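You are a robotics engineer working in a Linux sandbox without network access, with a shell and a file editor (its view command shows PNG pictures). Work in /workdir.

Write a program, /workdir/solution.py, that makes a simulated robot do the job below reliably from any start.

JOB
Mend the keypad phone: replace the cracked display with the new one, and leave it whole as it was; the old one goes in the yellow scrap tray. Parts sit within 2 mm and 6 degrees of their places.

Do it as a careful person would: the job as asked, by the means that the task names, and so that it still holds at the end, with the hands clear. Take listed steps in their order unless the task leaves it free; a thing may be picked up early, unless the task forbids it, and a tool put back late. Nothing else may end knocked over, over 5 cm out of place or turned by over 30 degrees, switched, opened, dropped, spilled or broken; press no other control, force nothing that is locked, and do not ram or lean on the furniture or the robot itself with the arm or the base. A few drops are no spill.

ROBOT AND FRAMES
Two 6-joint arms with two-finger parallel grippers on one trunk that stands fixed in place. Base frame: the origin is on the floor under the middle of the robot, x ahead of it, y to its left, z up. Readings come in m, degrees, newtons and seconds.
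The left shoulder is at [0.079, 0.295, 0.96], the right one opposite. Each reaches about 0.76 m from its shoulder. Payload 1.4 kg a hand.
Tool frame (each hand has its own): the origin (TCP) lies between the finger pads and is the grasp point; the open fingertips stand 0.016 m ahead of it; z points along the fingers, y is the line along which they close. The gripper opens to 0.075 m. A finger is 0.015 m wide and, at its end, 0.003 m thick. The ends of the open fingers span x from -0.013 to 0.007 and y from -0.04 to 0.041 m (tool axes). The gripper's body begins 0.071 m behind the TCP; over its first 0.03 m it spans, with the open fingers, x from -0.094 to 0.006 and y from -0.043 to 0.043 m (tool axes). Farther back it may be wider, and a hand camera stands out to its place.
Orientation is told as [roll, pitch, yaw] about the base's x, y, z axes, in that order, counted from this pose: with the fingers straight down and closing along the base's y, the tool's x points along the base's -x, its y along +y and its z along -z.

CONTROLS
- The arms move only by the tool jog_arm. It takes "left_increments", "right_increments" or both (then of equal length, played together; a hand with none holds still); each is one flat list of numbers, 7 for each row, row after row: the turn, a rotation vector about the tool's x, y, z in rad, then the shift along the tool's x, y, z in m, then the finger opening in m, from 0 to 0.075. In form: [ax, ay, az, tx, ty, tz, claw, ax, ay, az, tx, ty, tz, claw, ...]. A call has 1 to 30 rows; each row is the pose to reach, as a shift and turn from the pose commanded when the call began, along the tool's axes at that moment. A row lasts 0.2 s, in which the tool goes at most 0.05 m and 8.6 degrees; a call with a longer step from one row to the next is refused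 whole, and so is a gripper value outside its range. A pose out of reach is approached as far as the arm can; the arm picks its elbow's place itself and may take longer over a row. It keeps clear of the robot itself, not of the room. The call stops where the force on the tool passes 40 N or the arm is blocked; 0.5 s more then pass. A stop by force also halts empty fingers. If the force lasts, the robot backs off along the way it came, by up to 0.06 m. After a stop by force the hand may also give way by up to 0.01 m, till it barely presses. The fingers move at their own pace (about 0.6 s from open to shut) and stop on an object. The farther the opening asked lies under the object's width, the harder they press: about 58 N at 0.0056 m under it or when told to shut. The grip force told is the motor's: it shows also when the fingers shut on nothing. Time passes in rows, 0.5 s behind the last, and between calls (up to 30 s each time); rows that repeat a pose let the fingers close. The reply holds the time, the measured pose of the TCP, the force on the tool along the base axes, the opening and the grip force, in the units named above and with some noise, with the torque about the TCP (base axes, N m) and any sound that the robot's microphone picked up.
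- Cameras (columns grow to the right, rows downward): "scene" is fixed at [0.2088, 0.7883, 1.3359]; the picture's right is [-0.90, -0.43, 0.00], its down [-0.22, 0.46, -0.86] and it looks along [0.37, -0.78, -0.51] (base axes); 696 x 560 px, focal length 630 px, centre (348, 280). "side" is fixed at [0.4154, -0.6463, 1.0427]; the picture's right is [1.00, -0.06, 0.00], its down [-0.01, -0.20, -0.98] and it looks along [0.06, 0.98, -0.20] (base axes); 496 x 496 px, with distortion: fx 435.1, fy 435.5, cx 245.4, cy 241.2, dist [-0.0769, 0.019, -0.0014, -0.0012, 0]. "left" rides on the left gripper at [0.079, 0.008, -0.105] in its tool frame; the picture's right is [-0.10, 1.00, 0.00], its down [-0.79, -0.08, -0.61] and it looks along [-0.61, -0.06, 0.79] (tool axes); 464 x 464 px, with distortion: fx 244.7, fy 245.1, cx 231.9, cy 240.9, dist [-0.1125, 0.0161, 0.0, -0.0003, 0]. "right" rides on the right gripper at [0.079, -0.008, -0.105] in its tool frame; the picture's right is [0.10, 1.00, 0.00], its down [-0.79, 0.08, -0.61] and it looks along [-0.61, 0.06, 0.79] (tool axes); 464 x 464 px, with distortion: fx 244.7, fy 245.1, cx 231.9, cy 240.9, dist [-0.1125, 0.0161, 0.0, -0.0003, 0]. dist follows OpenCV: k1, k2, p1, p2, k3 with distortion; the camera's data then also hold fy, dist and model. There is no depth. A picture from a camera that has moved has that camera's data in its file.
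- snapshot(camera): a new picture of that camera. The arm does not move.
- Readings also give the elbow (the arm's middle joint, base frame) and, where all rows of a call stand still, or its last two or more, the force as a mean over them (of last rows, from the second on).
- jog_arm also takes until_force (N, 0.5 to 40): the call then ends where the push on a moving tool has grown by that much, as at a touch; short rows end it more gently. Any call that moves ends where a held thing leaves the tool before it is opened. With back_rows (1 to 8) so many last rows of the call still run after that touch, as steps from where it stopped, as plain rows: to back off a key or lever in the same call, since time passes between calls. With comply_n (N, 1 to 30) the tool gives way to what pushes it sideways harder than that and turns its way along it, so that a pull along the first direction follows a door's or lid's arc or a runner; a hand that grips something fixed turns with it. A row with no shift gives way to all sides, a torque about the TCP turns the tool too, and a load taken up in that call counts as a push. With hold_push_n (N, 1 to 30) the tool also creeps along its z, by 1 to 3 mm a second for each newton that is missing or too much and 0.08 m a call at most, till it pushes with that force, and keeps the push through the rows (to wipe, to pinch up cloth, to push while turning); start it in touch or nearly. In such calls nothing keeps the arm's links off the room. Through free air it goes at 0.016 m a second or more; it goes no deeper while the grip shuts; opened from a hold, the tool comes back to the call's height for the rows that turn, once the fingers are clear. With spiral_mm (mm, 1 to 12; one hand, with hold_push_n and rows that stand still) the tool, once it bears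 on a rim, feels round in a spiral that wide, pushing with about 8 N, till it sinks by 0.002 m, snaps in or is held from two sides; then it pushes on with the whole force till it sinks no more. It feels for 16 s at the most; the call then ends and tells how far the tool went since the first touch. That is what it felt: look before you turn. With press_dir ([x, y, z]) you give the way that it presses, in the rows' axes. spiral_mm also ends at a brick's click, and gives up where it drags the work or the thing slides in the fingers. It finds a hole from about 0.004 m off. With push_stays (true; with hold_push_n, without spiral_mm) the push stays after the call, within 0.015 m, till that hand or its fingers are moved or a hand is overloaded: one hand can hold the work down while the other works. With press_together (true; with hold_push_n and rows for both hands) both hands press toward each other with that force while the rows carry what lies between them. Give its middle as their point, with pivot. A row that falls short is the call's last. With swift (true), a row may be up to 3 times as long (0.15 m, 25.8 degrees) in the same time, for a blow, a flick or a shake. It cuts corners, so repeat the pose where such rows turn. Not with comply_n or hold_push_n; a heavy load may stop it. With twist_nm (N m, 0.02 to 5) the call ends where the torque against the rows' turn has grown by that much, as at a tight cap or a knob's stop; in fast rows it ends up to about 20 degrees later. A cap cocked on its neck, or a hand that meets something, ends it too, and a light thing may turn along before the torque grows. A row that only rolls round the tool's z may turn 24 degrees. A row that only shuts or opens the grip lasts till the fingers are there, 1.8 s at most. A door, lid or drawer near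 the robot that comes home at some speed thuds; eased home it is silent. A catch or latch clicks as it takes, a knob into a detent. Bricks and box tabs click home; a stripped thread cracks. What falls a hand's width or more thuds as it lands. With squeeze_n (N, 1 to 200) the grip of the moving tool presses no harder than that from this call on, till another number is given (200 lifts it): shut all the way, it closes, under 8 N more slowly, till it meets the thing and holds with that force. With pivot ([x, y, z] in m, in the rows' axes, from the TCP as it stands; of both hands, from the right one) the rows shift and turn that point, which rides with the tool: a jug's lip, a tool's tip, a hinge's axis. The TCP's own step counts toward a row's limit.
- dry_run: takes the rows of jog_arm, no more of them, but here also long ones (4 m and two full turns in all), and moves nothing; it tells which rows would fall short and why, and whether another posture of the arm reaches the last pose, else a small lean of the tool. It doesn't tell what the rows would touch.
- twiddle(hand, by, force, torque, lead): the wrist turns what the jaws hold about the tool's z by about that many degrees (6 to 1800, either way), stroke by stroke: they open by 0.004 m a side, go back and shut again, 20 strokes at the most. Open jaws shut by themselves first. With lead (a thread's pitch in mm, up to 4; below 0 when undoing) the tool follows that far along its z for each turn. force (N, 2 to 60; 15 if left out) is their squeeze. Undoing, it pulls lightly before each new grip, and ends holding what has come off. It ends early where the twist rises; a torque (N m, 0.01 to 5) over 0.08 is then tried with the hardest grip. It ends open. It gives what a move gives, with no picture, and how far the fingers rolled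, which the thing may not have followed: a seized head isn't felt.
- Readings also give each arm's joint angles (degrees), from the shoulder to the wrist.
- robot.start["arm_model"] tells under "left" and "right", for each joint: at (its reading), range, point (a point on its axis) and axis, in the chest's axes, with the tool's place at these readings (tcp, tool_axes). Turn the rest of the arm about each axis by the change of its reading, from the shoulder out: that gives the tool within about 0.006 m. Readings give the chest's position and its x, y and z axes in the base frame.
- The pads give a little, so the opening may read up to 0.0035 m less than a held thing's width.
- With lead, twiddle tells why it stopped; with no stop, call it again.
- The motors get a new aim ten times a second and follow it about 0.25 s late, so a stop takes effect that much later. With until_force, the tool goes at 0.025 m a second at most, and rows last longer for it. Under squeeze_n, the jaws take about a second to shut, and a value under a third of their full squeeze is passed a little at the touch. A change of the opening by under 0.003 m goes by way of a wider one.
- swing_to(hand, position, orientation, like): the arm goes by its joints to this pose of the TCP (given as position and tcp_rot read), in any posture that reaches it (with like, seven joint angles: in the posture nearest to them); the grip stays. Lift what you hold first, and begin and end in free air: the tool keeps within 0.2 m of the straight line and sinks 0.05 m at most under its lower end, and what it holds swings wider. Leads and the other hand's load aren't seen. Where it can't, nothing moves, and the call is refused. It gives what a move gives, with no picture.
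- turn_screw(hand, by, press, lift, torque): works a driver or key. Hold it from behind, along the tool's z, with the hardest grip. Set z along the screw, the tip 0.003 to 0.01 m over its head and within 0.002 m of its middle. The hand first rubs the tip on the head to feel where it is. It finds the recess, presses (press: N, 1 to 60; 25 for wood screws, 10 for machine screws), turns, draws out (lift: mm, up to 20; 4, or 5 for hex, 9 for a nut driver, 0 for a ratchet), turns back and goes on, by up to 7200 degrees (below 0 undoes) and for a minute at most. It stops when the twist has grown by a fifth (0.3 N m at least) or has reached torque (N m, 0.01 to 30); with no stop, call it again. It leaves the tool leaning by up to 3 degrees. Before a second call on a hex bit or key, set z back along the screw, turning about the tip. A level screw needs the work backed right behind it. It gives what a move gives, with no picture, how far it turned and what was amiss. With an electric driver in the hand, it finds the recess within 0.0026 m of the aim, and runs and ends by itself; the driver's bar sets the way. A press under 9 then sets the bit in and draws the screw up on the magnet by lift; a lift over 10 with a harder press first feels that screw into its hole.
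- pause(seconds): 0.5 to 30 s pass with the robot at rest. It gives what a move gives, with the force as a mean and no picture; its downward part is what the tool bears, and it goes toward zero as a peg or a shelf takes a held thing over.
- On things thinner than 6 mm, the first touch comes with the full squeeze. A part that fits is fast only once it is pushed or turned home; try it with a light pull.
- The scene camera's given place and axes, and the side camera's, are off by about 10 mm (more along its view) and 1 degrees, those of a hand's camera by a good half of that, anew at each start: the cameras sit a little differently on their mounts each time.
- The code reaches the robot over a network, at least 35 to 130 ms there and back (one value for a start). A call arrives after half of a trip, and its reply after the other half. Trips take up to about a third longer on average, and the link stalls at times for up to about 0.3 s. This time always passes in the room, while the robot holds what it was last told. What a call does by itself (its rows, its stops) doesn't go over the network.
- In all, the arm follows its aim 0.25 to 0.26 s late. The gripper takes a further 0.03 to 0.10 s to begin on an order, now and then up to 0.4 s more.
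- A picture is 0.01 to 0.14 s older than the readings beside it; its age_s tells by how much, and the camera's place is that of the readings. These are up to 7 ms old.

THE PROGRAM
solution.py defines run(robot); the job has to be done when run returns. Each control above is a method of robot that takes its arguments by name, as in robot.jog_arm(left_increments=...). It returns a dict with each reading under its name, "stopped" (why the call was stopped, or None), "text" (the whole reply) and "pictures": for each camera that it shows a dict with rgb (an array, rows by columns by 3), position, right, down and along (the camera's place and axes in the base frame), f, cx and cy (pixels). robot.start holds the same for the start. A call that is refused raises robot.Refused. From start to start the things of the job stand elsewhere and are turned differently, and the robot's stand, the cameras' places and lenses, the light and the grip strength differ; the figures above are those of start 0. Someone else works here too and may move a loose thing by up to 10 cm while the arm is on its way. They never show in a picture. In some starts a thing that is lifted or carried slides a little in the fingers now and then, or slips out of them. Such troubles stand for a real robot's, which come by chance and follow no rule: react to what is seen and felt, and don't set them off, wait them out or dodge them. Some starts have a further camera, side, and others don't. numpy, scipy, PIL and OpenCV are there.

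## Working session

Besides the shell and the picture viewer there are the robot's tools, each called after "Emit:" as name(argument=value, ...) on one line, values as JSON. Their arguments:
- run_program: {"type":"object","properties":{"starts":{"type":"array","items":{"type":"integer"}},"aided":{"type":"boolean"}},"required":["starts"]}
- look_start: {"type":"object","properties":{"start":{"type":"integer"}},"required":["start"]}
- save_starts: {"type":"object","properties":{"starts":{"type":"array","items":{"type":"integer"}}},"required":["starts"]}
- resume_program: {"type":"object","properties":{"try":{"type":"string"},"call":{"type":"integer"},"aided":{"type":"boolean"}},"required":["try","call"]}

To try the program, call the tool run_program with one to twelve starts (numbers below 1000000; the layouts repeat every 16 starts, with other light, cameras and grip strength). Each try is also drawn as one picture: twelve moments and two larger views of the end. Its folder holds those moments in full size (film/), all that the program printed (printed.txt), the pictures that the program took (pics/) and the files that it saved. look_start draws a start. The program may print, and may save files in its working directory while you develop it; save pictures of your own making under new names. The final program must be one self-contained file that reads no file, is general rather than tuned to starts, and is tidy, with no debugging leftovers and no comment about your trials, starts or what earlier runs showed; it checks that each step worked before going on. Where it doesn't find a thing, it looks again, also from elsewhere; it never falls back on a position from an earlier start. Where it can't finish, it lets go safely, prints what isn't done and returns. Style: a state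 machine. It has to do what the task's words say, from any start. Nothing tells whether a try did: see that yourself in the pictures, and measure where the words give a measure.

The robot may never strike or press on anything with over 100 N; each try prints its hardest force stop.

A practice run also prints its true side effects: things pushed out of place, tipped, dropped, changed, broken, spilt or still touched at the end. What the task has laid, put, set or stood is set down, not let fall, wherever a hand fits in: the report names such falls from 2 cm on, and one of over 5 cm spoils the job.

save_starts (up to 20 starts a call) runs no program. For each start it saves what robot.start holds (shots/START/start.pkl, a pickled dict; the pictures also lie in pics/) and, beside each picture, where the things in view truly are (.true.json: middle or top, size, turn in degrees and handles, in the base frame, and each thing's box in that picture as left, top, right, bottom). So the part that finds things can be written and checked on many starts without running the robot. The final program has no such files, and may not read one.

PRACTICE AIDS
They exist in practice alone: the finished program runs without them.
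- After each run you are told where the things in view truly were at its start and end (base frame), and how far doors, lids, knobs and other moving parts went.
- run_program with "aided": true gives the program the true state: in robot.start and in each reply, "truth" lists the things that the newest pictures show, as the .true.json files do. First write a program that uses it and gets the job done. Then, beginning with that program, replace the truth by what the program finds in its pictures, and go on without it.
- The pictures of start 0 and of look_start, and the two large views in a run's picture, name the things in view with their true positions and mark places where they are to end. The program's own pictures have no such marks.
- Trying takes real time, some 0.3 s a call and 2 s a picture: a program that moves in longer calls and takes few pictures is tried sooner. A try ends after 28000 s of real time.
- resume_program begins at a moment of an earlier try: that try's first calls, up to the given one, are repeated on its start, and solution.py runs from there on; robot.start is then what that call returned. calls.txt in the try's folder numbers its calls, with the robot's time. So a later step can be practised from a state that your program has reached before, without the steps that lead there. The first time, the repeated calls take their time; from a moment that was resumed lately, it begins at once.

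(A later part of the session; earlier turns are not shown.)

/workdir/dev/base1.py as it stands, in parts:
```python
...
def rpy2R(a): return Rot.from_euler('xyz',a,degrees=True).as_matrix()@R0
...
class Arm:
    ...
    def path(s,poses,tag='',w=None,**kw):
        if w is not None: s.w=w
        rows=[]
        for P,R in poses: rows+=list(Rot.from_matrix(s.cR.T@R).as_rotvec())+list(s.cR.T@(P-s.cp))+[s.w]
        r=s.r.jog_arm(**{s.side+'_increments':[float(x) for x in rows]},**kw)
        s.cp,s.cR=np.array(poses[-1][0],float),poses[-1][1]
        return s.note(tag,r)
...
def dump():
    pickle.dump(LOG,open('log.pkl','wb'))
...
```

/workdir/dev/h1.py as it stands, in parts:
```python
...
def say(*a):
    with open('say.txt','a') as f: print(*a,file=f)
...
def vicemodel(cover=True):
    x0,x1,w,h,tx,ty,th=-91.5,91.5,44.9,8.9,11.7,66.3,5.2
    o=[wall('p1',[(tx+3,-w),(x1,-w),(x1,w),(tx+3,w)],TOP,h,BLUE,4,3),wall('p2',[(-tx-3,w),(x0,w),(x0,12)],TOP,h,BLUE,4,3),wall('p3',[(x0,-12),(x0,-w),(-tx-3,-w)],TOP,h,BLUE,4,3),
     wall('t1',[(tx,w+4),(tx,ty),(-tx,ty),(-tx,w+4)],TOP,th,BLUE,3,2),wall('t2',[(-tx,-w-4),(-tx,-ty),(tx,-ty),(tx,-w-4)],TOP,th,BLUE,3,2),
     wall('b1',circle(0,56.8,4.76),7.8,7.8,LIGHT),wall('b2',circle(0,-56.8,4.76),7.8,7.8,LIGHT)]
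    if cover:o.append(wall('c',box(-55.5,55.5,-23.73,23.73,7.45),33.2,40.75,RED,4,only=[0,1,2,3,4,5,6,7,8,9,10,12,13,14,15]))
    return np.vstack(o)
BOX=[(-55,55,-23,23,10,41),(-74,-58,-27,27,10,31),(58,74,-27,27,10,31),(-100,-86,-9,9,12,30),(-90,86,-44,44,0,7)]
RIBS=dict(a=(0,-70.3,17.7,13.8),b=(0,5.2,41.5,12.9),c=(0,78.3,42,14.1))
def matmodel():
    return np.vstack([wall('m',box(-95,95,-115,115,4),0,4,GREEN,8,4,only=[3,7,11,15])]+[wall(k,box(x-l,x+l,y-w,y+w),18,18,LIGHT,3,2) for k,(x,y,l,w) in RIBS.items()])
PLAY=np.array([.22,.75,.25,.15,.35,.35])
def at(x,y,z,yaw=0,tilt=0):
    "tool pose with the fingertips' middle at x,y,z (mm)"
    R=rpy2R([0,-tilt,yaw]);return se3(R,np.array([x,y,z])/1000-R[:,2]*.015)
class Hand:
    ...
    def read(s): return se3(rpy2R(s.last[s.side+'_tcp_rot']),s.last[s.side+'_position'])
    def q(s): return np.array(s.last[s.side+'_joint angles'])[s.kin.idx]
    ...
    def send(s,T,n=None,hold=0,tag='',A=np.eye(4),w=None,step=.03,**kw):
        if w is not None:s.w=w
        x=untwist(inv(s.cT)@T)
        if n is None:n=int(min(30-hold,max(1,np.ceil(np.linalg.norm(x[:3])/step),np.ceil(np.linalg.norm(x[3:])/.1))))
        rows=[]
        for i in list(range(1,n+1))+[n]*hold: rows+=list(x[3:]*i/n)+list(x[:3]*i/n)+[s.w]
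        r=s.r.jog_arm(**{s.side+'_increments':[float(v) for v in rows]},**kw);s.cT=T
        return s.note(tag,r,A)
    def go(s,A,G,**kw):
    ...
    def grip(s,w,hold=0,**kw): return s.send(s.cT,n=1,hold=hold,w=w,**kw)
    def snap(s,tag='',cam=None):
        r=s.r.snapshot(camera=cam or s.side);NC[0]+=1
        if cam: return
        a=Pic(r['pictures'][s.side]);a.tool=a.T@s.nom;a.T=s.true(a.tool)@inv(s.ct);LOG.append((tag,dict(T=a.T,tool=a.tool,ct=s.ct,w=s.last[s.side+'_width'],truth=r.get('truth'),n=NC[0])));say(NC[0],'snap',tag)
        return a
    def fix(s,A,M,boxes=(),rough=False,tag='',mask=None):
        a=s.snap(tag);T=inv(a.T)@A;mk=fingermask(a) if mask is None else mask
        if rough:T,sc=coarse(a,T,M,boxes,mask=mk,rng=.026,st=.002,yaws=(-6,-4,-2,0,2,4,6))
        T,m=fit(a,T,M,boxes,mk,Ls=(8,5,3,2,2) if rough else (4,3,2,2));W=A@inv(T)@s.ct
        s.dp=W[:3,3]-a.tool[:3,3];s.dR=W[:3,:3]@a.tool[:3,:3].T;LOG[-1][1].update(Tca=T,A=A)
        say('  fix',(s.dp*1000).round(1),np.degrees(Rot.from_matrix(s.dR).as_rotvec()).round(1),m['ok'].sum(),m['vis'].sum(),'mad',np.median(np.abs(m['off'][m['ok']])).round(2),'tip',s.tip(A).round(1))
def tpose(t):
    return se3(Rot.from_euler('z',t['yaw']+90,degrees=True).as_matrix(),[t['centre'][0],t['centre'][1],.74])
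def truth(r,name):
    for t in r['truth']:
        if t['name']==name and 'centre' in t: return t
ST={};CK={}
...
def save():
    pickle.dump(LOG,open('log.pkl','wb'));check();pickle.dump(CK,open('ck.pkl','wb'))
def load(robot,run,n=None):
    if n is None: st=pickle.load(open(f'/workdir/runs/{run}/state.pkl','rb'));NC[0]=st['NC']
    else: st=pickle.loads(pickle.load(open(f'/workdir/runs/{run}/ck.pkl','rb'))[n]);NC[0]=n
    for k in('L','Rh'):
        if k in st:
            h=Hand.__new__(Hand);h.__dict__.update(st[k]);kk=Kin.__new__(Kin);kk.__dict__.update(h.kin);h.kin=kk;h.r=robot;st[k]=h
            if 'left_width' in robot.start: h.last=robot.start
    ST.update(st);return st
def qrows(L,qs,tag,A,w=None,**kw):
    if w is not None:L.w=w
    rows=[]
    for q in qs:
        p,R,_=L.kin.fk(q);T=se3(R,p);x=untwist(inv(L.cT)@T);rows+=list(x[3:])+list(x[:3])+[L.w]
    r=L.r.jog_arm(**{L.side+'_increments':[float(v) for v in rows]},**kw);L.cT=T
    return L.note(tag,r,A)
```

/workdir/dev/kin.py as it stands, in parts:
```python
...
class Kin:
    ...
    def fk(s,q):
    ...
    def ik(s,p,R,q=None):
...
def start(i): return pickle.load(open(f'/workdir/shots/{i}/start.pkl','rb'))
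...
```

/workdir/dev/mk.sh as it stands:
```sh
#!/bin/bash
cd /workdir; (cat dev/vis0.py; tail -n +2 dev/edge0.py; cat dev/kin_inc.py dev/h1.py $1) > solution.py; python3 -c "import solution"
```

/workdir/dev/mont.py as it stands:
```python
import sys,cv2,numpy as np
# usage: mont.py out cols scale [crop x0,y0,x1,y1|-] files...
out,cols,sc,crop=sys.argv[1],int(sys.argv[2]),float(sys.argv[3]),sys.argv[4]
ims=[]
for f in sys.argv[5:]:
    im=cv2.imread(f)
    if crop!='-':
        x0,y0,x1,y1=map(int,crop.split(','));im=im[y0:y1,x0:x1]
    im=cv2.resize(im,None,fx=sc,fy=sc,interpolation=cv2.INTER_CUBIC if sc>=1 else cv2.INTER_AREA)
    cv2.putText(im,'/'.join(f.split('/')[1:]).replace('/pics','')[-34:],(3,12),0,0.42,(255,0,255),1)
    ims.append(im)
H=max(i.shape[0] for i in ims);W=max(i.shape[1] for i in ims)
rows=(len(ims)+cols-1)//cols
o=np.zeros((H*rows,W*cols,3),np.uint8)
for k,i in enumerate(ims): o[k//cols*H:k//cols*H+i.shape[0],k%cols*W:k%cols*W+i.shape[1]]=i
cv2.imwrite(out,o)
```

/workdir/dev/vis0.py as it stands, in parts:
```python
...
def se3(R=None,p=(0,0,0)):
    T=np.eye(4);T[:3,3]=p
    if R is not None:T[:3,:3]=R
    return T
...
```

```bash
cd /workdir; cat > /tmp/k.py <<'E'
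import sys;sys.path.insert(0,'dev')
from edge0 import *
from kin import *
from base1 import rpy2R
L=[e for e in pickle.load(open('runs/016_start1/log.pkl','rb')) if len(e)==3]
K=Kin(start(1),'left');prev=None
for tag,r,cT in L:
    T=se3(rpy2R(r['left_tcp_rot']),r['left_position']);q=np.array(r['left_joint angles'])[K.idx];qc,_=K.ik(cT[:3,3],cT[:3,:3],q);J=K.fk(q)[2]
    tau=J.T@np.r_[r['left_wrist_force'],r['left_ft_torque']]
    if prev is not None: print(tag or '--','step',((cT-prev[0])[:3,3]*1000).round(1),'err',((T-cT)[:3,3]*1000).round(1),'q',q[1:4],'lag',(qc-q)[:5].round(2),'tau',tau[:5].round(2))
    prev=(cT,q)
E
python3 /tmp/k.py
```

```text
low step [ -6.2   1.1 -43.6] err [ 3.  -0.   5.3] q [55.  60.1 65.5] lag [0.24 0.61 0.17 0.06 0.39] tau [ 0.03 -0.72 -1.18 -0.84 -0.01]
m0 step [6.  4.  1.8] err [-0.2 -1.3  2.3] q [57.9 55.2 69.1] lag [-0.19  0.56 -0.49  0.2  -0.27] tau [ 0.18  0.37  1.17  1.13 -0.02]
m0 step [ 3.5 -5.1  2.2] err [2.1 1.3 3. ] q [59.4 51.5 71. ] lag [ 0.1   0.47  0.01  0.1  -0.29] tau [ 0.19  0.38  0.96  0.92 -0.06]
m0 step [-1.   0.8  1. ] err [2.9 0.9 2. ] q [59.4 51.6 70.9] lag [ 0.04  0.03  0.51  0.03 -0.29] tau [ 0.22 -0.17 -0.2  -0.13 -0.07]
m0 step [-6.4  2.8 -0.1] err [-3.6  1.  -9.7] q [58.5 56.5 68.9] lag [-0.02 -1.33 -0.08 -0.02 -0.28] tau [ 0.15 -0.12 -1.17 -1.29 -0.05]
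-- step [0. 0. 0.] err [-2.2  0.9 -7.1] q [58.  56.6 68.7] lag [-0.02 -0.83 -0.18  0.18 -0.28] tau [ 0.32 -0.52 -1.19 -1.03 -0.13]
m0 step [ 2.4  0.3 -1.9] err [-4.3  0.6 -5.4] q [58.1 56.5 68.7] lag [-0.11 -0.09 -1.24  0.49 -0.28] tau [-0.02  0.69  0.36 -0.05  0.02]
m0 step [ 1.  -5.2  0.8] err [-1.2  2.7 -1.8] q [58.2 55.2 69.1] lag [ 0.16  0.45 -1.34  0.86 -0.3 ] tau [-0.41  0.36  0.65  0.5   0.2 ]
m0 step [-2.   1.   2.8] err [ 0.6  1.6 -4.4] q [58.1 55.3 69.1] lag [ 0.1  -0.31 -0.44  0.73 -0.3 ] tau [ 0.1  -0.41 -0.68 -0.53  0.01]
m0 step [0.6 1.8 1.8] err [-0.6  0.8 -6. ] q [58.1 55.3 69.4] lag [-0.02 -0.33 -0.83  0.83 -0.29] tau [ 0.1  -0.23 -0.65 -0.62 -0.05]
-- step [0. 0. 0.] err [-2.4  1.2 -5.3] q [58.1 55.2 69.9] lag [ 0.08 -0.33 -0.73  0.33 -0.09] tau [ 0.12  0.63  0.45  0.09 -0.02]
m1 step [ 5.4  1.9 -3.5] err [ 0.3 -0.1  0.7] q [59.6 51.6 71.2] lag [ 0.03  0.01  0.18 -0.12  0.02] tau [-0.19 -0.66 -1.03 -0.79  0.07]
m1 step [-5.5 -4.5  3.4] err [-1.4  0.8 -1.9] q [58.2 54.3 70.5] lag [ 0.17 -0.25 -0.15 -0.13  0.09] tau [-0.16  0.17  0.42  0.38  0.07]
m1 step [ 1.9 -0.4 -2.8] err [-1.9  0.5 -1.3] q [58.7 53.8 70.4] lag [ 0.07  0.04 -0.51  0.05  0.09] tau [ 0.19  0.16  0.2   0.12 -0.08]
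m1 step [2.1 4.  2.4] err [-0.8 -1.   2.2] q [59.  51.8 71.9] lag [-0.14  0.04  0.39 -0.65 -0.08] tau [ 0.45  1.21  2.03  1.63 -0.14]
-- step [0. 0. 0.] err [-0.4 -1.   2.3] q [59.  51.7 71.8] lag [-0.14  0.04  0.49 -0.55 -0.08] tau [-0.09  0.53  0.95  0.8   0.05]
m1 step [-5.9 -0.7 -3.7] err [ 0.  -0.7 -2.4] q [57.7 56.2 68.7] lag [-0.02 -0.34  0.02  0.2   0.01] tau [ 0.25 -0.12 -0.57 -0.59 -0.08]
m1 step [0.2 0.9 3.1] err [-1.5  0.2 -3.5] q [57.3 56.6 69. ] lag [ 0.08 -0.11 -0.78  0.47  0.11] tau [-0.28  0.21  0.11 -0.02  0.11]
m1 step [ 4.2 -3.  -0.1] err [-0.2  0.  -0.5] q [58.9 52.8 70.9] lag [ 0.12 -0.12  0.03 -0.03  0.1 ] tau [-0.15  0.31  0.49  0.38  0.09]
m1 step [-0.7  2.  -0.7] err [ 0.2  0.1 -0.3] q [58.7 53.3 70.6] lag [ 0.11 -0.25  0.32 -0.19  0.11] tau [ 0.11 -0.85 -1.08 -0.71 -0.07]
-- step [0. 0. 0.] err [ 0.1  0.4 -0.4] q [58.7 53.3 70.7] lag [ 0.11 -0.25  0.32 -0.29  0.11] tau [ 0.31  0.35  0.22  0.   -0.11]
m2 step [-2.9  2.5 -0.6] err [ 0.8 -0.4  1.3] q [57.1 56.  69.1] lag [-0.    0.28 -0.23  0.22 -0.08] tau [-0.46 -0.5  -1.11 -0.93  0.19]
m2 step [ 5.1 -5.   1. ] err [-1.1  1.3 -1.3] q [59.4 52.1 71.4] lag [ 0.14 -0.04 -0.31 -0.07 -0.1 ] tau [-0.3   0.48  0.9   0.76  0.12]
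m2 step [-4.8 -0.9  0.4] err [-1.8  1.4 -2.9] q [58.1 54.9 70.1] lag [ 0.16 -0.28 -0.29 -0.05 -0.11] tau [-0.02  0.47  0.68  0.5   0.03]
m2 step [ 5.4  6.4 -3.1] err [-0.8 -0.3  0.1] q [59.6 52.  71.3] lag [ 0.01 -0.32  0.54 -0.65 -0.07] tau [ 0.05  0.67  0.97  0.71 -0.01]
-- step [0. 0. 0.] err [-0.4 -0.4 -0.9] q [59.5 52.4 70.8] lag [-0.09 -0.22  0.14 -0.15 -0.07] tau [-0.03  0.14  0.14  0.05  0.03]
m2 step [-4.7 -7.   1.4] err [-0.1  0.8 -1.6] q [58.6 54.  70.3] lag [ 0.11 -0.44  0.35 -0.33 -0.11] tau [-0.5  -0.38 -0.92 -0.83  0.13]
m2 step [ 3.6  6.6 -2.9] err [-3.  -0.1 -3.4] q [59.2 54.  70. ] lag [-0.03 -0.2  -0.58  0.05 -0.08] tau [ 0.15  0.49  1.13  1.03 -0.07]
m2 step [-4.  -1.6  4.2] err [-2.  -0.4 -3.6] q [58.1 55.2 69.9] lag [-0.05 -0.51 -0.06 -0.16  0.01] tau [-0.07  0.48  0.32  0.05  0.03]
m2 step [ 6.  -3.9 -2.6] err [ 1.2 -0.6  0.9] q [60.4 50.1 71.9] lag [-0.05 -0.42  1.08 -0.59 -0.1 ] tau [-0.08  0.8   1.52  1.33  0.03]
-- step [0. 0. 0.] err [ 1.5 -0.7 -0.3] q [60.3 50.6 71.4] lag [-0.05 -0.32  0.58 -0.09 -0.1 ] tau [-0.07  0.23  0.16  0.02  0.01]
m3 step [-0.6  2.2  0.9] err [ 1.1 -0.3  0.7] q [60.1 50.7 71.8] lag [ 0.01 -0.51  1.03 -0.65 -0.09] tau [ 0.28  1.01  1.96  1.71 -0.03]
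m3 step [-7.   2.   2.6] err [-1.5 -0.1 -1.4] q [57.  56.5 69.3] lag [-0.05  0.05 -0.54  0.17 -0.09] tau [ 0.15  0.76  2.04  1.88 -0.05]
m3 step [ 6.4  1.7 -2.1] err [-2.6  0.7 -1.9] q [58.7 53.9 70.2] lag [ 0.11  0.41 -1.38  0.64  0.03] tau [ 0.18  0.11 -0.25 -0.4  -0.06]
m3 step [-4.6 -0.9 -3.6] err [-0.8 -0.8 -0.7] q [57.7 56.2 68.6] lag [-0.08  0.15 -0.46  0.28  0.12] tau [-0.4   0.04 -0.18 -0.24  0.13]
-- step [0. 0. 0.] err [-1.  -0.9 -0.7] q [57.7 56.2 68.6] lag [-0.08  0.15 -0.46  0.28  0.12] tau [ 0.15 -0.19 -0.23 -0.15 -0.07]
m3 step [ 4.7 -5.6  4.9] err [-1.3 -0.7 -1.2] q [59.2 52.3 71. ] lag [-0.05  0.35 -0.92  0.55 -0.  ] tau [ 0.04 -0.53 -1.32 -1.24 -0.03]
m3 step [-5.3  2.5 -4.1] err [-1.1  0.7 -3.7] q [58.1 56.1 68.7] lag [ 0.1  -0.28 -0.49  0.35  0.1 ] tau [ 0.06 -0.34 -1.02 -0.92 -0.01]
m3 step [ 4.2 -1.6  0.6] err [-0.8  0.4  1.1] q [59.2 52.7 70.8] lag [ 0.07  0.06  0.02 -0.3   0.1 ] tau [-0.16  0.11  0.17  0.12  0.04]
m3 step [-5.5  0.7  0.2] err [-1.9  0.1 -0.3] q [57.3 56.5 69. ] lag [-0.06  0.14 -0.36 -0.1   0.1 ] tau [-0.2  -0.08 -0.02  0.02  0.07]
-- step [0. 0. 0.] err [-1.5 -0.5 -1. ] q [57.3 56.8 68.6] lag [-0.06  0.14 -0.66  0.3  -0.  ] tau [ 0.14 -0.63 -0.94 -0.68 -0.08]
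```

```bash
cd /workdir; cat > dev/e6.py <<'E'
def run(robot):
    L=Hand(robot,'left');V=tpose(truth(robot.start,'red front cover'));ST.update(L=L,V=V);out=[]
    try:
        L.go(V,at(0,0,110),w=.066,tag='hover')
        L.go(V,at(0,0,70),tag='low')
        rng=np.random.default_rng(1);alt=lambda a:np.array([v*(-1)**i for i,v in enumerate(a)])[:,None]
        ik=lambda G:L.kin.ik(G[:3,3],G[:3,:3],L.q())[0];AMP=np.array([.35,1.1,1.5,1.,.5,.5])
        for name in('d1','d2','d3','r1','r2','r3'):
            for k in range(8):
                c=rng.uniform(-4,4,3)+[0,0,70];G=V@at(*c);q=ik(G)
                if name=='d1':qs=list(q+alt(np.linspace(1,.1,12))*AMP)+[q]
                if name=='d2':qs=list(q+alt(np.linspace(1,.1,12))*AMP*[1,1,-1,1,1,1])+[q]
                if name=='d3':qs=list(q+alt(np.linspace(1,.1,12))*AMP*[1,1,2,2,1,1]*[1,-1,-1,1,1,1])+[q]
                if name[0]=='r':
                    d=np.array([0,0,16.]) if name!='r3' else np.array([-8,0,14.]);q1=ik(V@at(*(c+d)));n=18 if name!='r2' else 8
                    qs=[q1]*3+[q1+(q-q1)*i/n+np.sign(q-q1)*(np.abs(q-q1)>.3)*PLAY*min(1,i/3) for i in range(1,n+1)]
                qrows(L,qs,name,V);er=((L.read()-G)[:3,3]*1000);eq=L.q()-q
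                out.append((name,er,eq));say('OUT',name,er.round(1),eq.round(2))
    finally: save();pickle.dump(out,open('out.pkl','wb'))
E
dev/mk.sh dev/e6.py
```

```text
(no output)
```

Emit:
run_program(starts=[1], aided=true)

```text
start 1: the program ran to its end; ended at 182 s after 50 calls; force stops 0; side effects: none; picture: runs/017_start1/film.png
truly, at the start (base frame, m): rubber keypad middle [0.468, 0.2, 0.78], turned -90.0 degrees; new display middle [0.38, 0.077, 0.756], turned -109.0 degrees; steel display frame middle [0.49, 0.2, 0.777], turned -90.0 degrees; red front cover middle [0.49, 0.2, 0.777], turned -90.0 degrees; cracked display middle [0.516, 0.2, 0.777], turned -90.0 degrees; yellow scrap tray top [0.542, 0.03, 0.744], turned -105.0 degrees; green spares mat middle [0.38, 0.077, 0.747], turned -109.0 degrees; green ribbed mat middle [0.435, 0.454, 0.749], turned -104.0 degrees; yellow scrap tray middle [0.542, 0.03, 0.754], turned -105.0 degrees
truly, at the end (base frame, m): rubber keypad middle [0.468, 0.2, 0.78], turned -90.0 degrees; new display middle [0.38, 0.077, 0.756], turned -109.0 degrees; steel display frame middle [0.49, 0.2, 0.777], turned -90.0 degrees; red front cover middle [0.49, 0.2, 0.777], turned -90.0 degrees; cracked display middle [0.516, 0.2, 0.777], turned -90.0 degrees; yellow scrap tray top [0.542, 0.03, 0.744], turned -105.0 degrees; green spares mat middle [0.38, 0.077, 0.747], turned -109.0 degrees; yellow scrap tray middle [0.542, 0.03, 0.754], turned -105.0 degrees; green ribbed mat middle [0.435, 0.454, 0.749], turned -104.0 degrees; keypad phone leaflet middle [0.793, 0.18, 0.873], turned -73.0 degrees
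```

```bash
cd /workdir; grep "OUT r" runs/017_start1/say.txt; python3 - <<'E'
import pickle,numpy as np
np.set_printoptions(precision=2,suppress=True,linewidth=170)
o=pickle.load(open('/workdir/runs/017_start1/out.pkl','rb'))
for m in('d1','d2','d3','r1','r2','r3'):
    print(m,'sd',*[np.array([e[i] for e in o if e[0]==m]).std(0) for i in(1,2)],'mean',*[np.array([e[i] for e in o if e[0]==m]).mean(0) for i in(1,2)])
E
```

```text
OUT r1 [-2.2  0.3 -4.5] [-0.04  0.55  0.24  0.    0.01 -0.02]
OUT r1 [-0.6 -0.2 -2.1] [ 0.02  0.37 -0.09  0.11  0.01  0.04]
OUT r1 [-0.7 -0.7 -0.3] [-0.03 -0.22  0.47 -0.25 -0.09  0.2 ]
OUT r1 [-1.3  0.3 -1.6] [-0.05  0.29 -0.04  0.24 -0.09  0.08]
OUT r1 [-0.6  0.9 -0.7] [-0.08  0.12 -0.05  0.12  0.01 -0.26]
OUT r1 [ 0.1 -0.1 -0.3] [-0.03  0.33 -0.43  0.39  0.01 -0.11]
OUT r1 [-0.5  0.9 -0.8] [-0.1  -0.16  0.45 -0.29  0.01 -0.18]
OUT r1 [-1.   1.2 -0.6] [-0.16  0.19 -0.19  0.4   0.01 -0.24]
OUT r2 [-2.5 -0.3 -2.1] [ 0.1  -0.18  0.96 -0.38  0.01  0.02]
OUT r2 [-1.7 -1.  -1.7] [ 0.14  0.01  0.38 -0.1   0.01  0.16]
OUT r2 [-1.  -1.6 -0.6] [ 0.15 -0.08  0.25 -0.07  0.01  0.27]
OUT r2 [-1.9  0.6 -1.4] [-0.04  0.15  0.06  0.28  0.01 -0.01]
OUT r2 [-0.1  0.5 -0.8] [-0.08  0.17 -0.07  0.09  0.01 -0.06]
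OUT r2 [-0.8  1.4 -2.1] [-0.15  0.29  0.04  0.07  0.01 -0.23]
OUT r2 [-1.8  1.7 -0.6] [-0.15 -0.21  0.7  -0.2   0.01 -0.23]
OUT r2 [-0.9 -0.9 -0.2] [ 0.09  0.35 -0.65  0.69  0.01  0.11]
OUT r3 [-0.7 -1.2 -1.4] [ 0.09  0.26 -0.1   0.03  0.01  0.31]
OUT r3 [-1.   0.4 -2. ] [-0.12  0.03  0.42 -0.26  0.01  0.  ]
OUT r3 [-1.1  1.1 -1.1] [-0.1  -0.04  0.37 -0.13  0.01 -0.08]
OUT r3 [-0.8 -0.  -1. ] [-0.06 -0.12  0.44 -0.22  0.01  0.07]
OUT r3 [-1.1 -1.9 -1.4] [ 0.2  -0.07  0.57 -0.4   0.01  0.32]
OUT r3 [-2.1 -0.1 -0.5] [-0.01 -0.09  0.4   0.08  0.01  0.12]
OUT r3 [-0.3 -0.3 -1.1] [-0.01  0.16  0.01  0.02  0.01  0.01]
OUT r3 [-0.7  0.5 -1.7] [-0.11  0.12  0.15 -0.07  0.01  0.01]
d1 sd [1.2  0.72 1.53] [0.08 0.31 0.52 0.22 0.07 0.12] mean [ 0.24 -0.42 -0.74] [ 0.03  0.16 -0.11 -0.02  0.03 -0.02]
d2 sd [0.67 0.41 2.04] [0.05 0.25 0.2  0.19 0.08 0.1 ] mean [-0.82  0.02 -1.48] [-0.03  0.2   0.06  0.07 -0.01  0.01]
d3 sd [0.94 0.59 1.5 ] [0.05 0.36 0.47 0.31 0.07 0.11] mean [-0.54  0.77 -1.52] [-0.11  0.01  0.35 -0.22 -0.02 -0.07]
r1 sd [0.62 0.6  1.33] [0.05 0.25 0.29 0.24 0.04 0.15] mean [-0.85  0.32 -1.35] [-0.06  0.18  0.05  0.09 -0.02 -0.06]
r2 sd [0.74 1.1  0.7 ] [0.12 0.2  0.46 0.31 0.   0.17] mean [-1.34  0.04 -1.2 ] [0.01 0.06 0.21 0.05 0.01 0.  ]
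r3 sd [0.48 0.9  0.43] [0.1  0.13 0.22 0.16 0.   0.14] mean [-0.97 -0.19 -1.29] [-0.01  0.03  0.28 -0.12  0.01  0.09]
```

```bash
cd /workdir; cat >> dev/h1.py <<'E'
LAG=np.array([.22,.75,.45,.25,.35,.35])
def creep(L,A,G,speed=5,learn=.7,tag='creep',hold=0,extra=0,**kw):
    T=A@G;k=L.kin;q0=L.q();Tr=L.read();qn,_=k.ik(Tr[:3,3],Tr[:3,:3],q0)
    if not hasattr(L,'bias'):L.bias=np.zeros(6)
    qt,e=k.ik(T[:3,3]-L.dp,L.dR.T@T[:3,:3],q0);d=qt-qn;n=int(np.clip(np.linalg.norm(T[:3,3]-L.dp-Tr[:3,3])*1000/speed/.2,6,22))
    pitch=np.array([0,1,1,1,0,0]);lag=LAG*np.clip(d/.25,-1,1)*pitch;qs=[]
    for i in range(1,n+1):
        u=i/n;dith=(1-pitch)*LAG*(-1)**i*(1.7-1.3*u)*(i<n)
        qs.append(qn+d*(pitch*u+(1-pitch)*min(1,2*u))+lag*min(1,i/2)+L.bias+dith)
    if extra:
        dq=k.ik(T[:3,3]-L.dp-[0,0,extra/1000],L.dR.T@T[:3,:3],q0)[0]-qt;m=int(min(7,np.ceil(extra/1.5)));qs+=[qs[n-1]+dq*(i+1)/m for i in range(m)]
    qrows(L,qs+qs[-1:]*hold,tag,A,**kw);L.s=np.sign(d)*pitch
    Tr=L.read();err=qt-k.ik(Tr[:3,3],Tr[:3,:3],q0)[0];L.bias+=learn*err*np.where(pitch,1,.3);say('     err',err.round(2),'bias',L.bias.round(2))
def pull(L,A,d=.03,n=12,**kw): L.send(se3(None,[0,0,d])@L.cT,n=n,tag='pull',A=A,**kw)
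def take(L,A,x,y,z,w,M,boxes,tilt=0,sq=30,rough=True):
    L.go(A,at(x-6,y,z+36,tilt=tilt),w=w,tag='hover');L.fix(A,M,boxes,rough)
    creep(L,A,at(x-3,y,z+14,tilt=tilt),speed=8);L.fix(A,M,boxes)
    creep(L,A,at(x,y,z,tilt=tilt),learn=0);L.fix(A,M,boxes)
    L.grip(.02,2,squeeze_n=sq,tag='grip',A=A);L.fix(A,M,boxes)
    pull(L,A,.04)
E
cat > dev/e7.py <<'E'
def run(robot):
    L=Hand(robot,'left');V=tpose(truth(robot.start,'red front cover'));Mt=tpose(truth(robot.start,'green ribbed mat'));ST.update(L=L,V=V,Mt=Mt);VM=vicemodel(False)
    try:
        L.go(V,at(0,0,110),w=.066,tag='hover');L.fix(V,vicemodel(),BOX,True)
        take(L,V,0,0,36,.064,VM,BOX,rough=False);L.go(V,at(0,0,95),tag='up')
        x,y,_,_=RIBS['c']
        L.go(Mt,at(x-20,y-40,100),tag='mat');L.fix(Mt,matmodel(),(),True)
        L.go(Mt,at(x,y,35),tag='low');creep(L,Mt,at(x,y,13),learn=0,speed=8)
        L.grip(.064,1,tag='open',A=Mt);L.go(Mt,at(x,y,90),tag='up');L.fix(Mt,matmodel())
        L.go(V,at(0,0,100),tag='hover');L.fix(V,VM,BOX,True)
        take(L,V,18,0,36.5,.052,VM,BOX,rough=False);L.go(V,at(18,0,95),tag='up');L.snap('held')
        x,y,_,_=RIBS['b']
        L.go(Mt,at(x+22,y,80),tag='mat');L.fix(Mt,matmodel(),(),True)
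        L.go(Mt,at(x+22,y,40),tag='low');creep(L,Mt,at(x+22,y,18),learn=0,speed=8);L.snap('down')
        L.grip(.056,1,tag='open',A=Mt);L.snap('open')
        L.go(Mt,at(x+22,y,70),tag='up',w=.075);L.fix(Mt,matmodel())
        L.go(Mt,at(x,y+5,70,yaw=80,tilt=25),tag='side');L.fix(Mt,matmodel(),(),True)
        L.go(Mt,at(x,y,100),tag='up')
        L.go(V,at(0,0,100),tag='hover');L.fix(V,VM,BOX,True)
        take(L,V,26,0,35.8,.046,VM,BOX,rough=False,sq=25);L.fix(V,VM,BOX)
        L.go(V,at(40,45,62),tag='aside');L.fix(V,VM,BOX)
        L.go(V,at(-10,0,85),tag='up')
        L.go(V,at(0,50,65,yaw=80),tag='side');L.fix(V,VM,BOX,True)
        L.go(V,at(20,0,80),tag='up');L.fix(V,VM,BOX,True)
    finally: save()
E
dev/mk.sh dev/e7.py
```

```text
(no output)
```

Emit:
run_program(starts=[3], aided=true)

```text
start 3: the program ran to its end; ended at 89 s after 63 calls; force stops 0; side effects: kp frame is still touched; picture: runs/018_start3/film.png
truly, at the start (base frame, m): rubber keypad middle [0.418, 0.2, 0.78], turned -90.0 degrees; new display middle [0.35, -0.022, 0.756], turned -69.0 degrees; steel display frame middle [0.44, 0.2, 0.777], turned -90.0 degrees; red front cover middle [0.44, 0.2, 0.777], turned -90.0 degrees; cracked display middle [0.466, 0.2, 0.777], turned -90.0 degrees; yellow scrap tray top [0.492, -0.028, 0.744], turned -109.0 degrees; green spares mat middle [0.35, -0.022, 0.747], turned -69.0 degrees; green ribbed mat middle [0.383, 0.407, 0.749], turned -78.0 degrees; yellow scrap tray middle [0.492, -0.028, 0.754], turned -109.0 degrees
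truly, at the end (base frame, m): rubber keypad middle [0.411, 0.202, 0.82], turned -89.0 degrees; new display middle [0.35, -0.022, 0.756], turned -69.0 degrees; steel display frame middle [0.433, 0.202, 0.817], turned -89.0 degrees; red front cover middle [0.364, 0.483, 0.755], turned -78.0 degrees; cracked display middle [0.466, 0.2, 0.777], turned -90.0 degrees; yellow scrap tray top [0.492, -0.028, 0.744], turned -109.0 degrees; green spares mat middle [0.35, -0.022, 0.747], turned -69.0 degrees; green ribbed mat middle [0.383, 0.407, 0.749], turned -78.0 degrees; yellow scrap tray middle [0.492, -0.028, 0.754], turned -109.0 degrees; keypad phone leaflet middle [0.74, 0.122, 0.873], turned -105.0 degrees
```

```bash
cd /workdir; cat runs/018_start3/say.txt | grep -v "[0-9] snap" | cut -c1-170; python3 dev/mont.py /tmp/a.png 4 1.3 70,0,400,320 $(ls runs/018_start3/pics/*.png | tail -12)
```

```text
cal left 14.87841587047349 [ 1.58  6.98  1.37  0.1  -0.04 -0.08] 92
1 hover t 2.9 tip [ -1.1   0.2 108.3  -0.1   0.4   0. ] lag [-1.   3.1  2.3] F [-6.6, 3.3, -0.5] w 0.0661 0.0  []
  fix [ 0.2  0.3 -1.8] [ 0.4 -1.7 -3.5] 208 208 mad 0.2 tip [ -0.5   0.6 106.5   0.3  -1.2  -3.5]
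3 hover t 4.8 tip [-4.6 -0.5 72.7  0.1 -0.1  0.2] lag [ 2.5 -1.1  4.7] F [0.1, -0.9, 0.3] w 0.0639 0.0  []
  fix [ 0.5 -1.7 -1.3] [ 0.2 -1.4 -3.9] 123 123 mad 0.16 tip [-4.4 -2.6 73.2 -0.   0.2 -0.2]
5 creep t 8.3 tip [-5.5 -1.  48.4 -0.1  0.5 -0.2] lag [ 1.3 -1.7  4.8] F [-2.5, 0.2, 1.6] w 0.0639 0.0  []
     err [-0.11 -0.19 -0.18 -0.11  0.26  0.1 ] bias [-0.02 -0.13 -0.12 -0.08  0.05  0.02]
  fix [ 0.2 -1.1 -1.1] [-0.3 -1.4 -3.9] 85 85 mad 0.14 tip [-5.7 -0.5 48.6 -0.6  0.6 -0.2]
7 creep t 11.7 tip [ 0.9  0.  36.6  0.2 -0.1 -0.1] lag [-2.2  0.4  3.2] F [-3.0, 1.7, 0.5] w 0.0639 0.1  []
     err [-0.06 -0.02  0.23 -0.11 -0.19  0.03] bias [-0.02 -0.13 -0.12 -0.08  0.05  0.02]
  fix [ 0.2 -0.6 -1.1] [ 0.  -1.2 -3.8] 80 80 mad 0.13 tip [ 0.8  0.7 36.6  0.5 -0.   0. ]
9 grip t 13.8 tip [ 2.5  0.5 36.8  0.4 -0.3  0. ] lag [-0.6  0.3  3.4] F [-0.4, -0.4, 1.5] w 0.0471 26.8  []
  fix [-0.  -1.1 -1. ] [ 0.4 -1.2 -3.8] 74 82 mad 0.11 tip [ 2.3  0.1 36.9  0.8 -0.3 -0. ]
11 pull t 17.0 tip [-1.   0.4 65.5  1.1  0.8 -0.1] lag [-3.6  0.6 -8. ] F [0.2, -0.8, -1.8] w 0.0471 26.8  ['heard: pop']
12 up t 18.0 tip [  1.2  -0.  105.9  -0.7  -1.1  -0. ] lag [-3.4  0.1 -7.4] F [-0.6, 0.3, -1.8] w 0.0471 25.9  []
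13 mat t 20.3 tip [-20.3  38.8 102.2   0.1  -0.4  -0.3] lag [ 0.1 -2.2 -1. ] F [-0.1, -1.1, -0.7] w 0.0471 26.4  []
  fix [0.1 1.7 0.5] [ 1.1 -1.  -4. ] 149 184 mad 0.15 tip [-19.6  41.8 103.7   0.8  -0.4  -0.5]
15 low t 21.9 tip [-1.2 76.7 35.1 -0.2  0.3 -0.1] lag [-0.5 -2.3  3.9] F [-3.5, -4.4, 0.9] w 0.0471 26.6  []
16 creep t 25.1 tip [-0.6 77.4 16.4 -0.2  0.1 -0.1] lag [2.3 0.2 8.1] F [-0.4, -0.2, 2.8] w 0.0471 26.9  []
     err [-0.04  0.43  0.1  -0.69  0.15  0.05] bias [-0.02 -0.13 -0.12 -0.08  0.05  0.02]
17 open t 26.3 tip [-0.1 77.2 14.9 -0.1 -0.1 -0.2] lag [2.8 0.1 6.6] F [0.5, -0.6, 1.5] w 0.0645 0.1  []
18 up t 27.7 tip [-1.9 77.5 89.3  0.   0.2  0.2] lag [-2.6 -4.1 -6.2] F [-0.5, -0.5, -1.3] w 0.0645 0.1  []
  fix [2.5 2.6 1.2] [ 0.8  0.  -4. ] 172 178 mad 0.21 tip [ 0.3 77.9 90.  -0.   1.3  0.3]
20 hover t 30.5 tip [-1.3  0.  98.3 -0.1  0.4  0. ] lag [0.1 2.6 2.1] F [-3.3, 0.8, 0.5] w 0.0645 0.1  []
  fix [ 0.9 -0.3 -1.1] [ 0.3 -1.4 -3.7] 133 133 mad 0.14 tip [-2.5 -3.1 96.  -0.7 -1.   0.3]
22 hover t 32.2 tip [11.3  1.2 73.5  0.3  0.2 -0.2] lag [-1.6 -1.8  3.4] F [-6.0, 1.7, 0.0] w 0.0523 0.0  []
  fix [ 0.3 -2.  -1.3] [ 0.  -1.3 -3.9] 115 127 mad 0.16 tip [10.7 -0.5 73.3  0.1  0.3 -0.4]
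24 creep t 35.7 tip [12.2 -0.5 48.7  0.2  0.7  0. ] lag [-0.6 -1.3  3.7] F [-2.9, 0.9, 0.0] w 0.0523 0.1  []
     err [-0.14 -0.31 -0.01 -0.38  0.01 -0.14] bias [-0.05 -0.35 -0.13 -0.35  0.06 -0.01]
  fix [ 0.1 -1.3 -1.5] [ 0.2 -1.3 -3.8] 101 109 mad 0.13 tip [11.9  0.3 48.5  0.4  0.7  0.1]
26 creep t 39.1 tip [23.  -1.9 39.8 -0.3 -1.  -0. ] lag [ 0.7 -1.5  5. ] F [-0.9, -0.9, 0.9] w 0.0523 0.0  []
     err [-0.08  0.21  0.6   0.22  0.06 -0.03] bias [-0.05 -0.35 -0.13 -0.35  0.06 -0.01]
  fix [ 0.  -1.7 -1.4] [ 0.4 -1.2 -3.8] 88 93 mad 0.17 tip [22.9 -2.3 39.9 -0.1 -0.9 -0. ]
28 grip t 41.6 tip [23.  -2.4 39.8 -0.3 -0.8  0.1] lag [ 0.9 -1.6  4.9] F [-2.2, -0.2, 1.7] w 0.0206 0.1  []
  fix [ 0.1 -1.8 -1.6] [ 0.2 -1.  -3.9] 86 93 mad 0.17 tip [23.1 -2.5 39.6 -0.5 -0.6  0. ]
30 pull t 44.8 tip [17.7 -1.4 67.7 -0.1  0.7  0. ] lag [-4.1 -0.6 -7. ] F [0.3, -0.4, -1.0] w 0.0206 0.0  []
31 up t 45.8 tip [ 20.4   0.3 106.   -0.2  -1.3  -0.3] lag [-2.9 -1.3 -6.5] F [-3.9, 0.2, -1.1] w 0.0206 0.0  []
33 mat t 48.0 tip [20.4  6.2 82.4  0.3 -0.3  0.1] lag [-1.7 -2.2 -1.2] F [-3.0, -0.8, -1.0] w 0.0206 0.1  []
  fix [ 0.3  3.3 -0.4] [ 0.4 -1.1 -3.7] 177 182 mad 0.22 tip [21.7 11.2 83.6  0.5 -0.5  0.3]
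35 low t 49.6 tip [20.1  5.9 35.8 -0.4  0.8  0.1] lag [-1.2  4.6  3.7] F [0.1, 0.5, 0.8] w 0.0206 0.1  []
36 creep t 52.4 tip [23.2  6.9 18.4  0.1 -0.4  0.1] lag [1.8 1.7 4.2] F [0.4, 0.4, 1.6] w 0.0206 0.0  []
     err [ 0.22  0.14 -0.06  0.31 -0.06  0.07] bias [-0.05 -0.35 -0.13 -0.35  0.06 -0.01]
38 open t 53.8 tip [23.2  6.7 18.4  0.1 -0.4  0.1] lag [1.8 1.5 4.2] F [0.0, 0.5, 1.4] w 0.0565 0.2  []
40 up t 55.1 tip [21.5  5.5 70.3 -0.   0.1 -0.1] lag [-3.4  0.7 -5.1] F [0.0, 0.8, -2.3] w 0.0746 0.0  []
  fix [ 0.5  4.2 -0.7] [ 0.3 -1.1 -3.5] 176 178 mad 0.25 tip [21.9  6.3 70.  -0.1  0.2  0.1]
42 side t 58.9 tip [  1.8  10.1  69.8  -0.8 -25.1  80.6] lag [ 0.5  0.3 -3.6] F [-0.3, 0.3, -1.0] w 0.0746 0.1  []
  fix [-1.5  2.6  2.2] [ 0.8  0.4 -3.4] 134 152 mad 0.22 tip [ -0.8   9.2  72.8   0.8 -25.6  80. ]
44 up t 62.9 tip [-1.1  4.8 98.4 -0.3  0.1  0.1] lag [-0.3 -0.9  1.7] F [-2.8, -2.0, 0.5] w 0.0746 0.0  []
45 hover t 65.1 tip [-0.7  0.5 99.8  0.3  0.2  0.1] lag [0.1 1.  3.8] F [-4.4, 1.0, 0.8] w 0.0746 0.1  []
  fix [ 0.9  0.4 -1.1] [ 0.  -1.3 -3.7] 135 135 mad 0.18 tip [ 2.1 -2.  96.5 -0.5 -1.5 -0.2]
47 hover t 67.0 tip [18.3 -0.1 70.9 -0.   0.4 -0.1] lag [-1.9 -2.7  3.2] F [-7.1, 0.4, -0.1] w 0.0457 0.1  []
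  fix [ 0.6 -1.9 -1.9] [ 0.1 -1.3 -3.9] 105 117 mad 0.16 tip [18.  -2.4 70.1  0.1  0.4 -0.3]
49 creep t 70.3 tip [23.4 -1.  51.3 -0.  -0.2 -0.1] lag [ 0.7 -1.6  5.9] F [-1.6, 0.2, 1.4] w 0.0457 0.0  []
     err [-0.13  0.15  0.12 -0.12 -0.04 -0.06] bias [-0.08 -0.24 -0.04 -0.43  0.05 -0.02]
  fix [ 0.1 -1.5 -1.8] [ 0.2 -1.2 -3.8] 89 97 mad 0.16 tip [22.9 -0.6 51.4  0.1 -0.1 -0. ]
51 creep t 74.1 tip [29.2 -0.6 37.5 -0.1 -0.7 -0. ] lag [-0.5 -0.6  4.6] F [-2.8, -0.1, 1.0] w 0.0457 0.2  []
     err [-0.02  0.19  0.21  0.32 -0.07  0.02] bias [-0.08 -0.24 -0.04 -0.43  0.05 -0.02]
  fix [-0.1 -1.3 -1.9] [ 0.3 -1.1 -3.9] 84 88 mad 0.14 tip [29.  -0.3 37.4 -0.  -0.6 -0.1]
53 grip t 75.9 tip [30.3 -0.2 36.9  0.2 -0.8 -0.2] lag [ 0.8 -0.5  4.1] F [-2.2, 1.5, 0.9] w 0.0393 20.8  []
  fix [ 0.1 -1.1 -1.5] [ 0.3 -1.2 -3.8] 81 87 mad 0.14 tip [30.5  0.  37.3  0.1 -0.9 -0.1]
55 pull t 79.0 tip [26.7  1.1 64.6  0.5  0.5 -0.1] lag [-2.6  0.5 -8.6] F [-0.1, 0.3, -2.0] w 0.0393 20.8  ['heard: pop']
  fix [ 0.7 -1.6 -2.5] [ 0.2 -1.  -3.8] 91 104 mad 0.18 tip [27.3  0.7 63.6  0.5  0.7 -0.1]
57 aside t 80.2 tip [40.5 45.6 66.2 -0.3 -0.2  0.1] lag [-2.3  0.  -4.5] F [-4.3, 1.0, -1.4] w 0.0393 20.8  []
  fix [-0.1 -0.9 -1.8] [ 0.4 -1.4 -3.9] 78 118 mad 0.14 tip [39.7 46.3 66.9 -0.2 -0.6  0. ]
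59 up t 81.5 tip [-9.5 -1.2 85.5 -0.2  0.1 -0.1] lag [ 0.4  1.7 -3.4] F [5.0, -1.0, -0.2] w 0.0393 21.1  []
60 side t 85.1 tip [ 0.5 50.4 65.   0.3 -0.4 79.9] lag [-0.7 -2.1 -3.5] F [2.3, 0.5, -1.1] w 0.0393 21.0  []
  fix [-2.8 -3.7 -0.1] [ 0.7 -1.6 -3.9] 126 151 mad 0.18 tip [-2.1 47.7 66.7  0.1 -0.7 79.9]
62 up t 89.1 tip [19.3 -1.6 78.3 -0.1  0.2  0.1] lag [0.9 0.5 2.4] F [-4.3, 0.9, -0.2] w 0.0393 21.5  []
  fix [ 1.1 -0.3 -1.9] [ 0.4 -1.4 -3.6] 107 133 mad 0.15 tip [23.2  1.7 76.5 -0.5  0.5  0.4]
```

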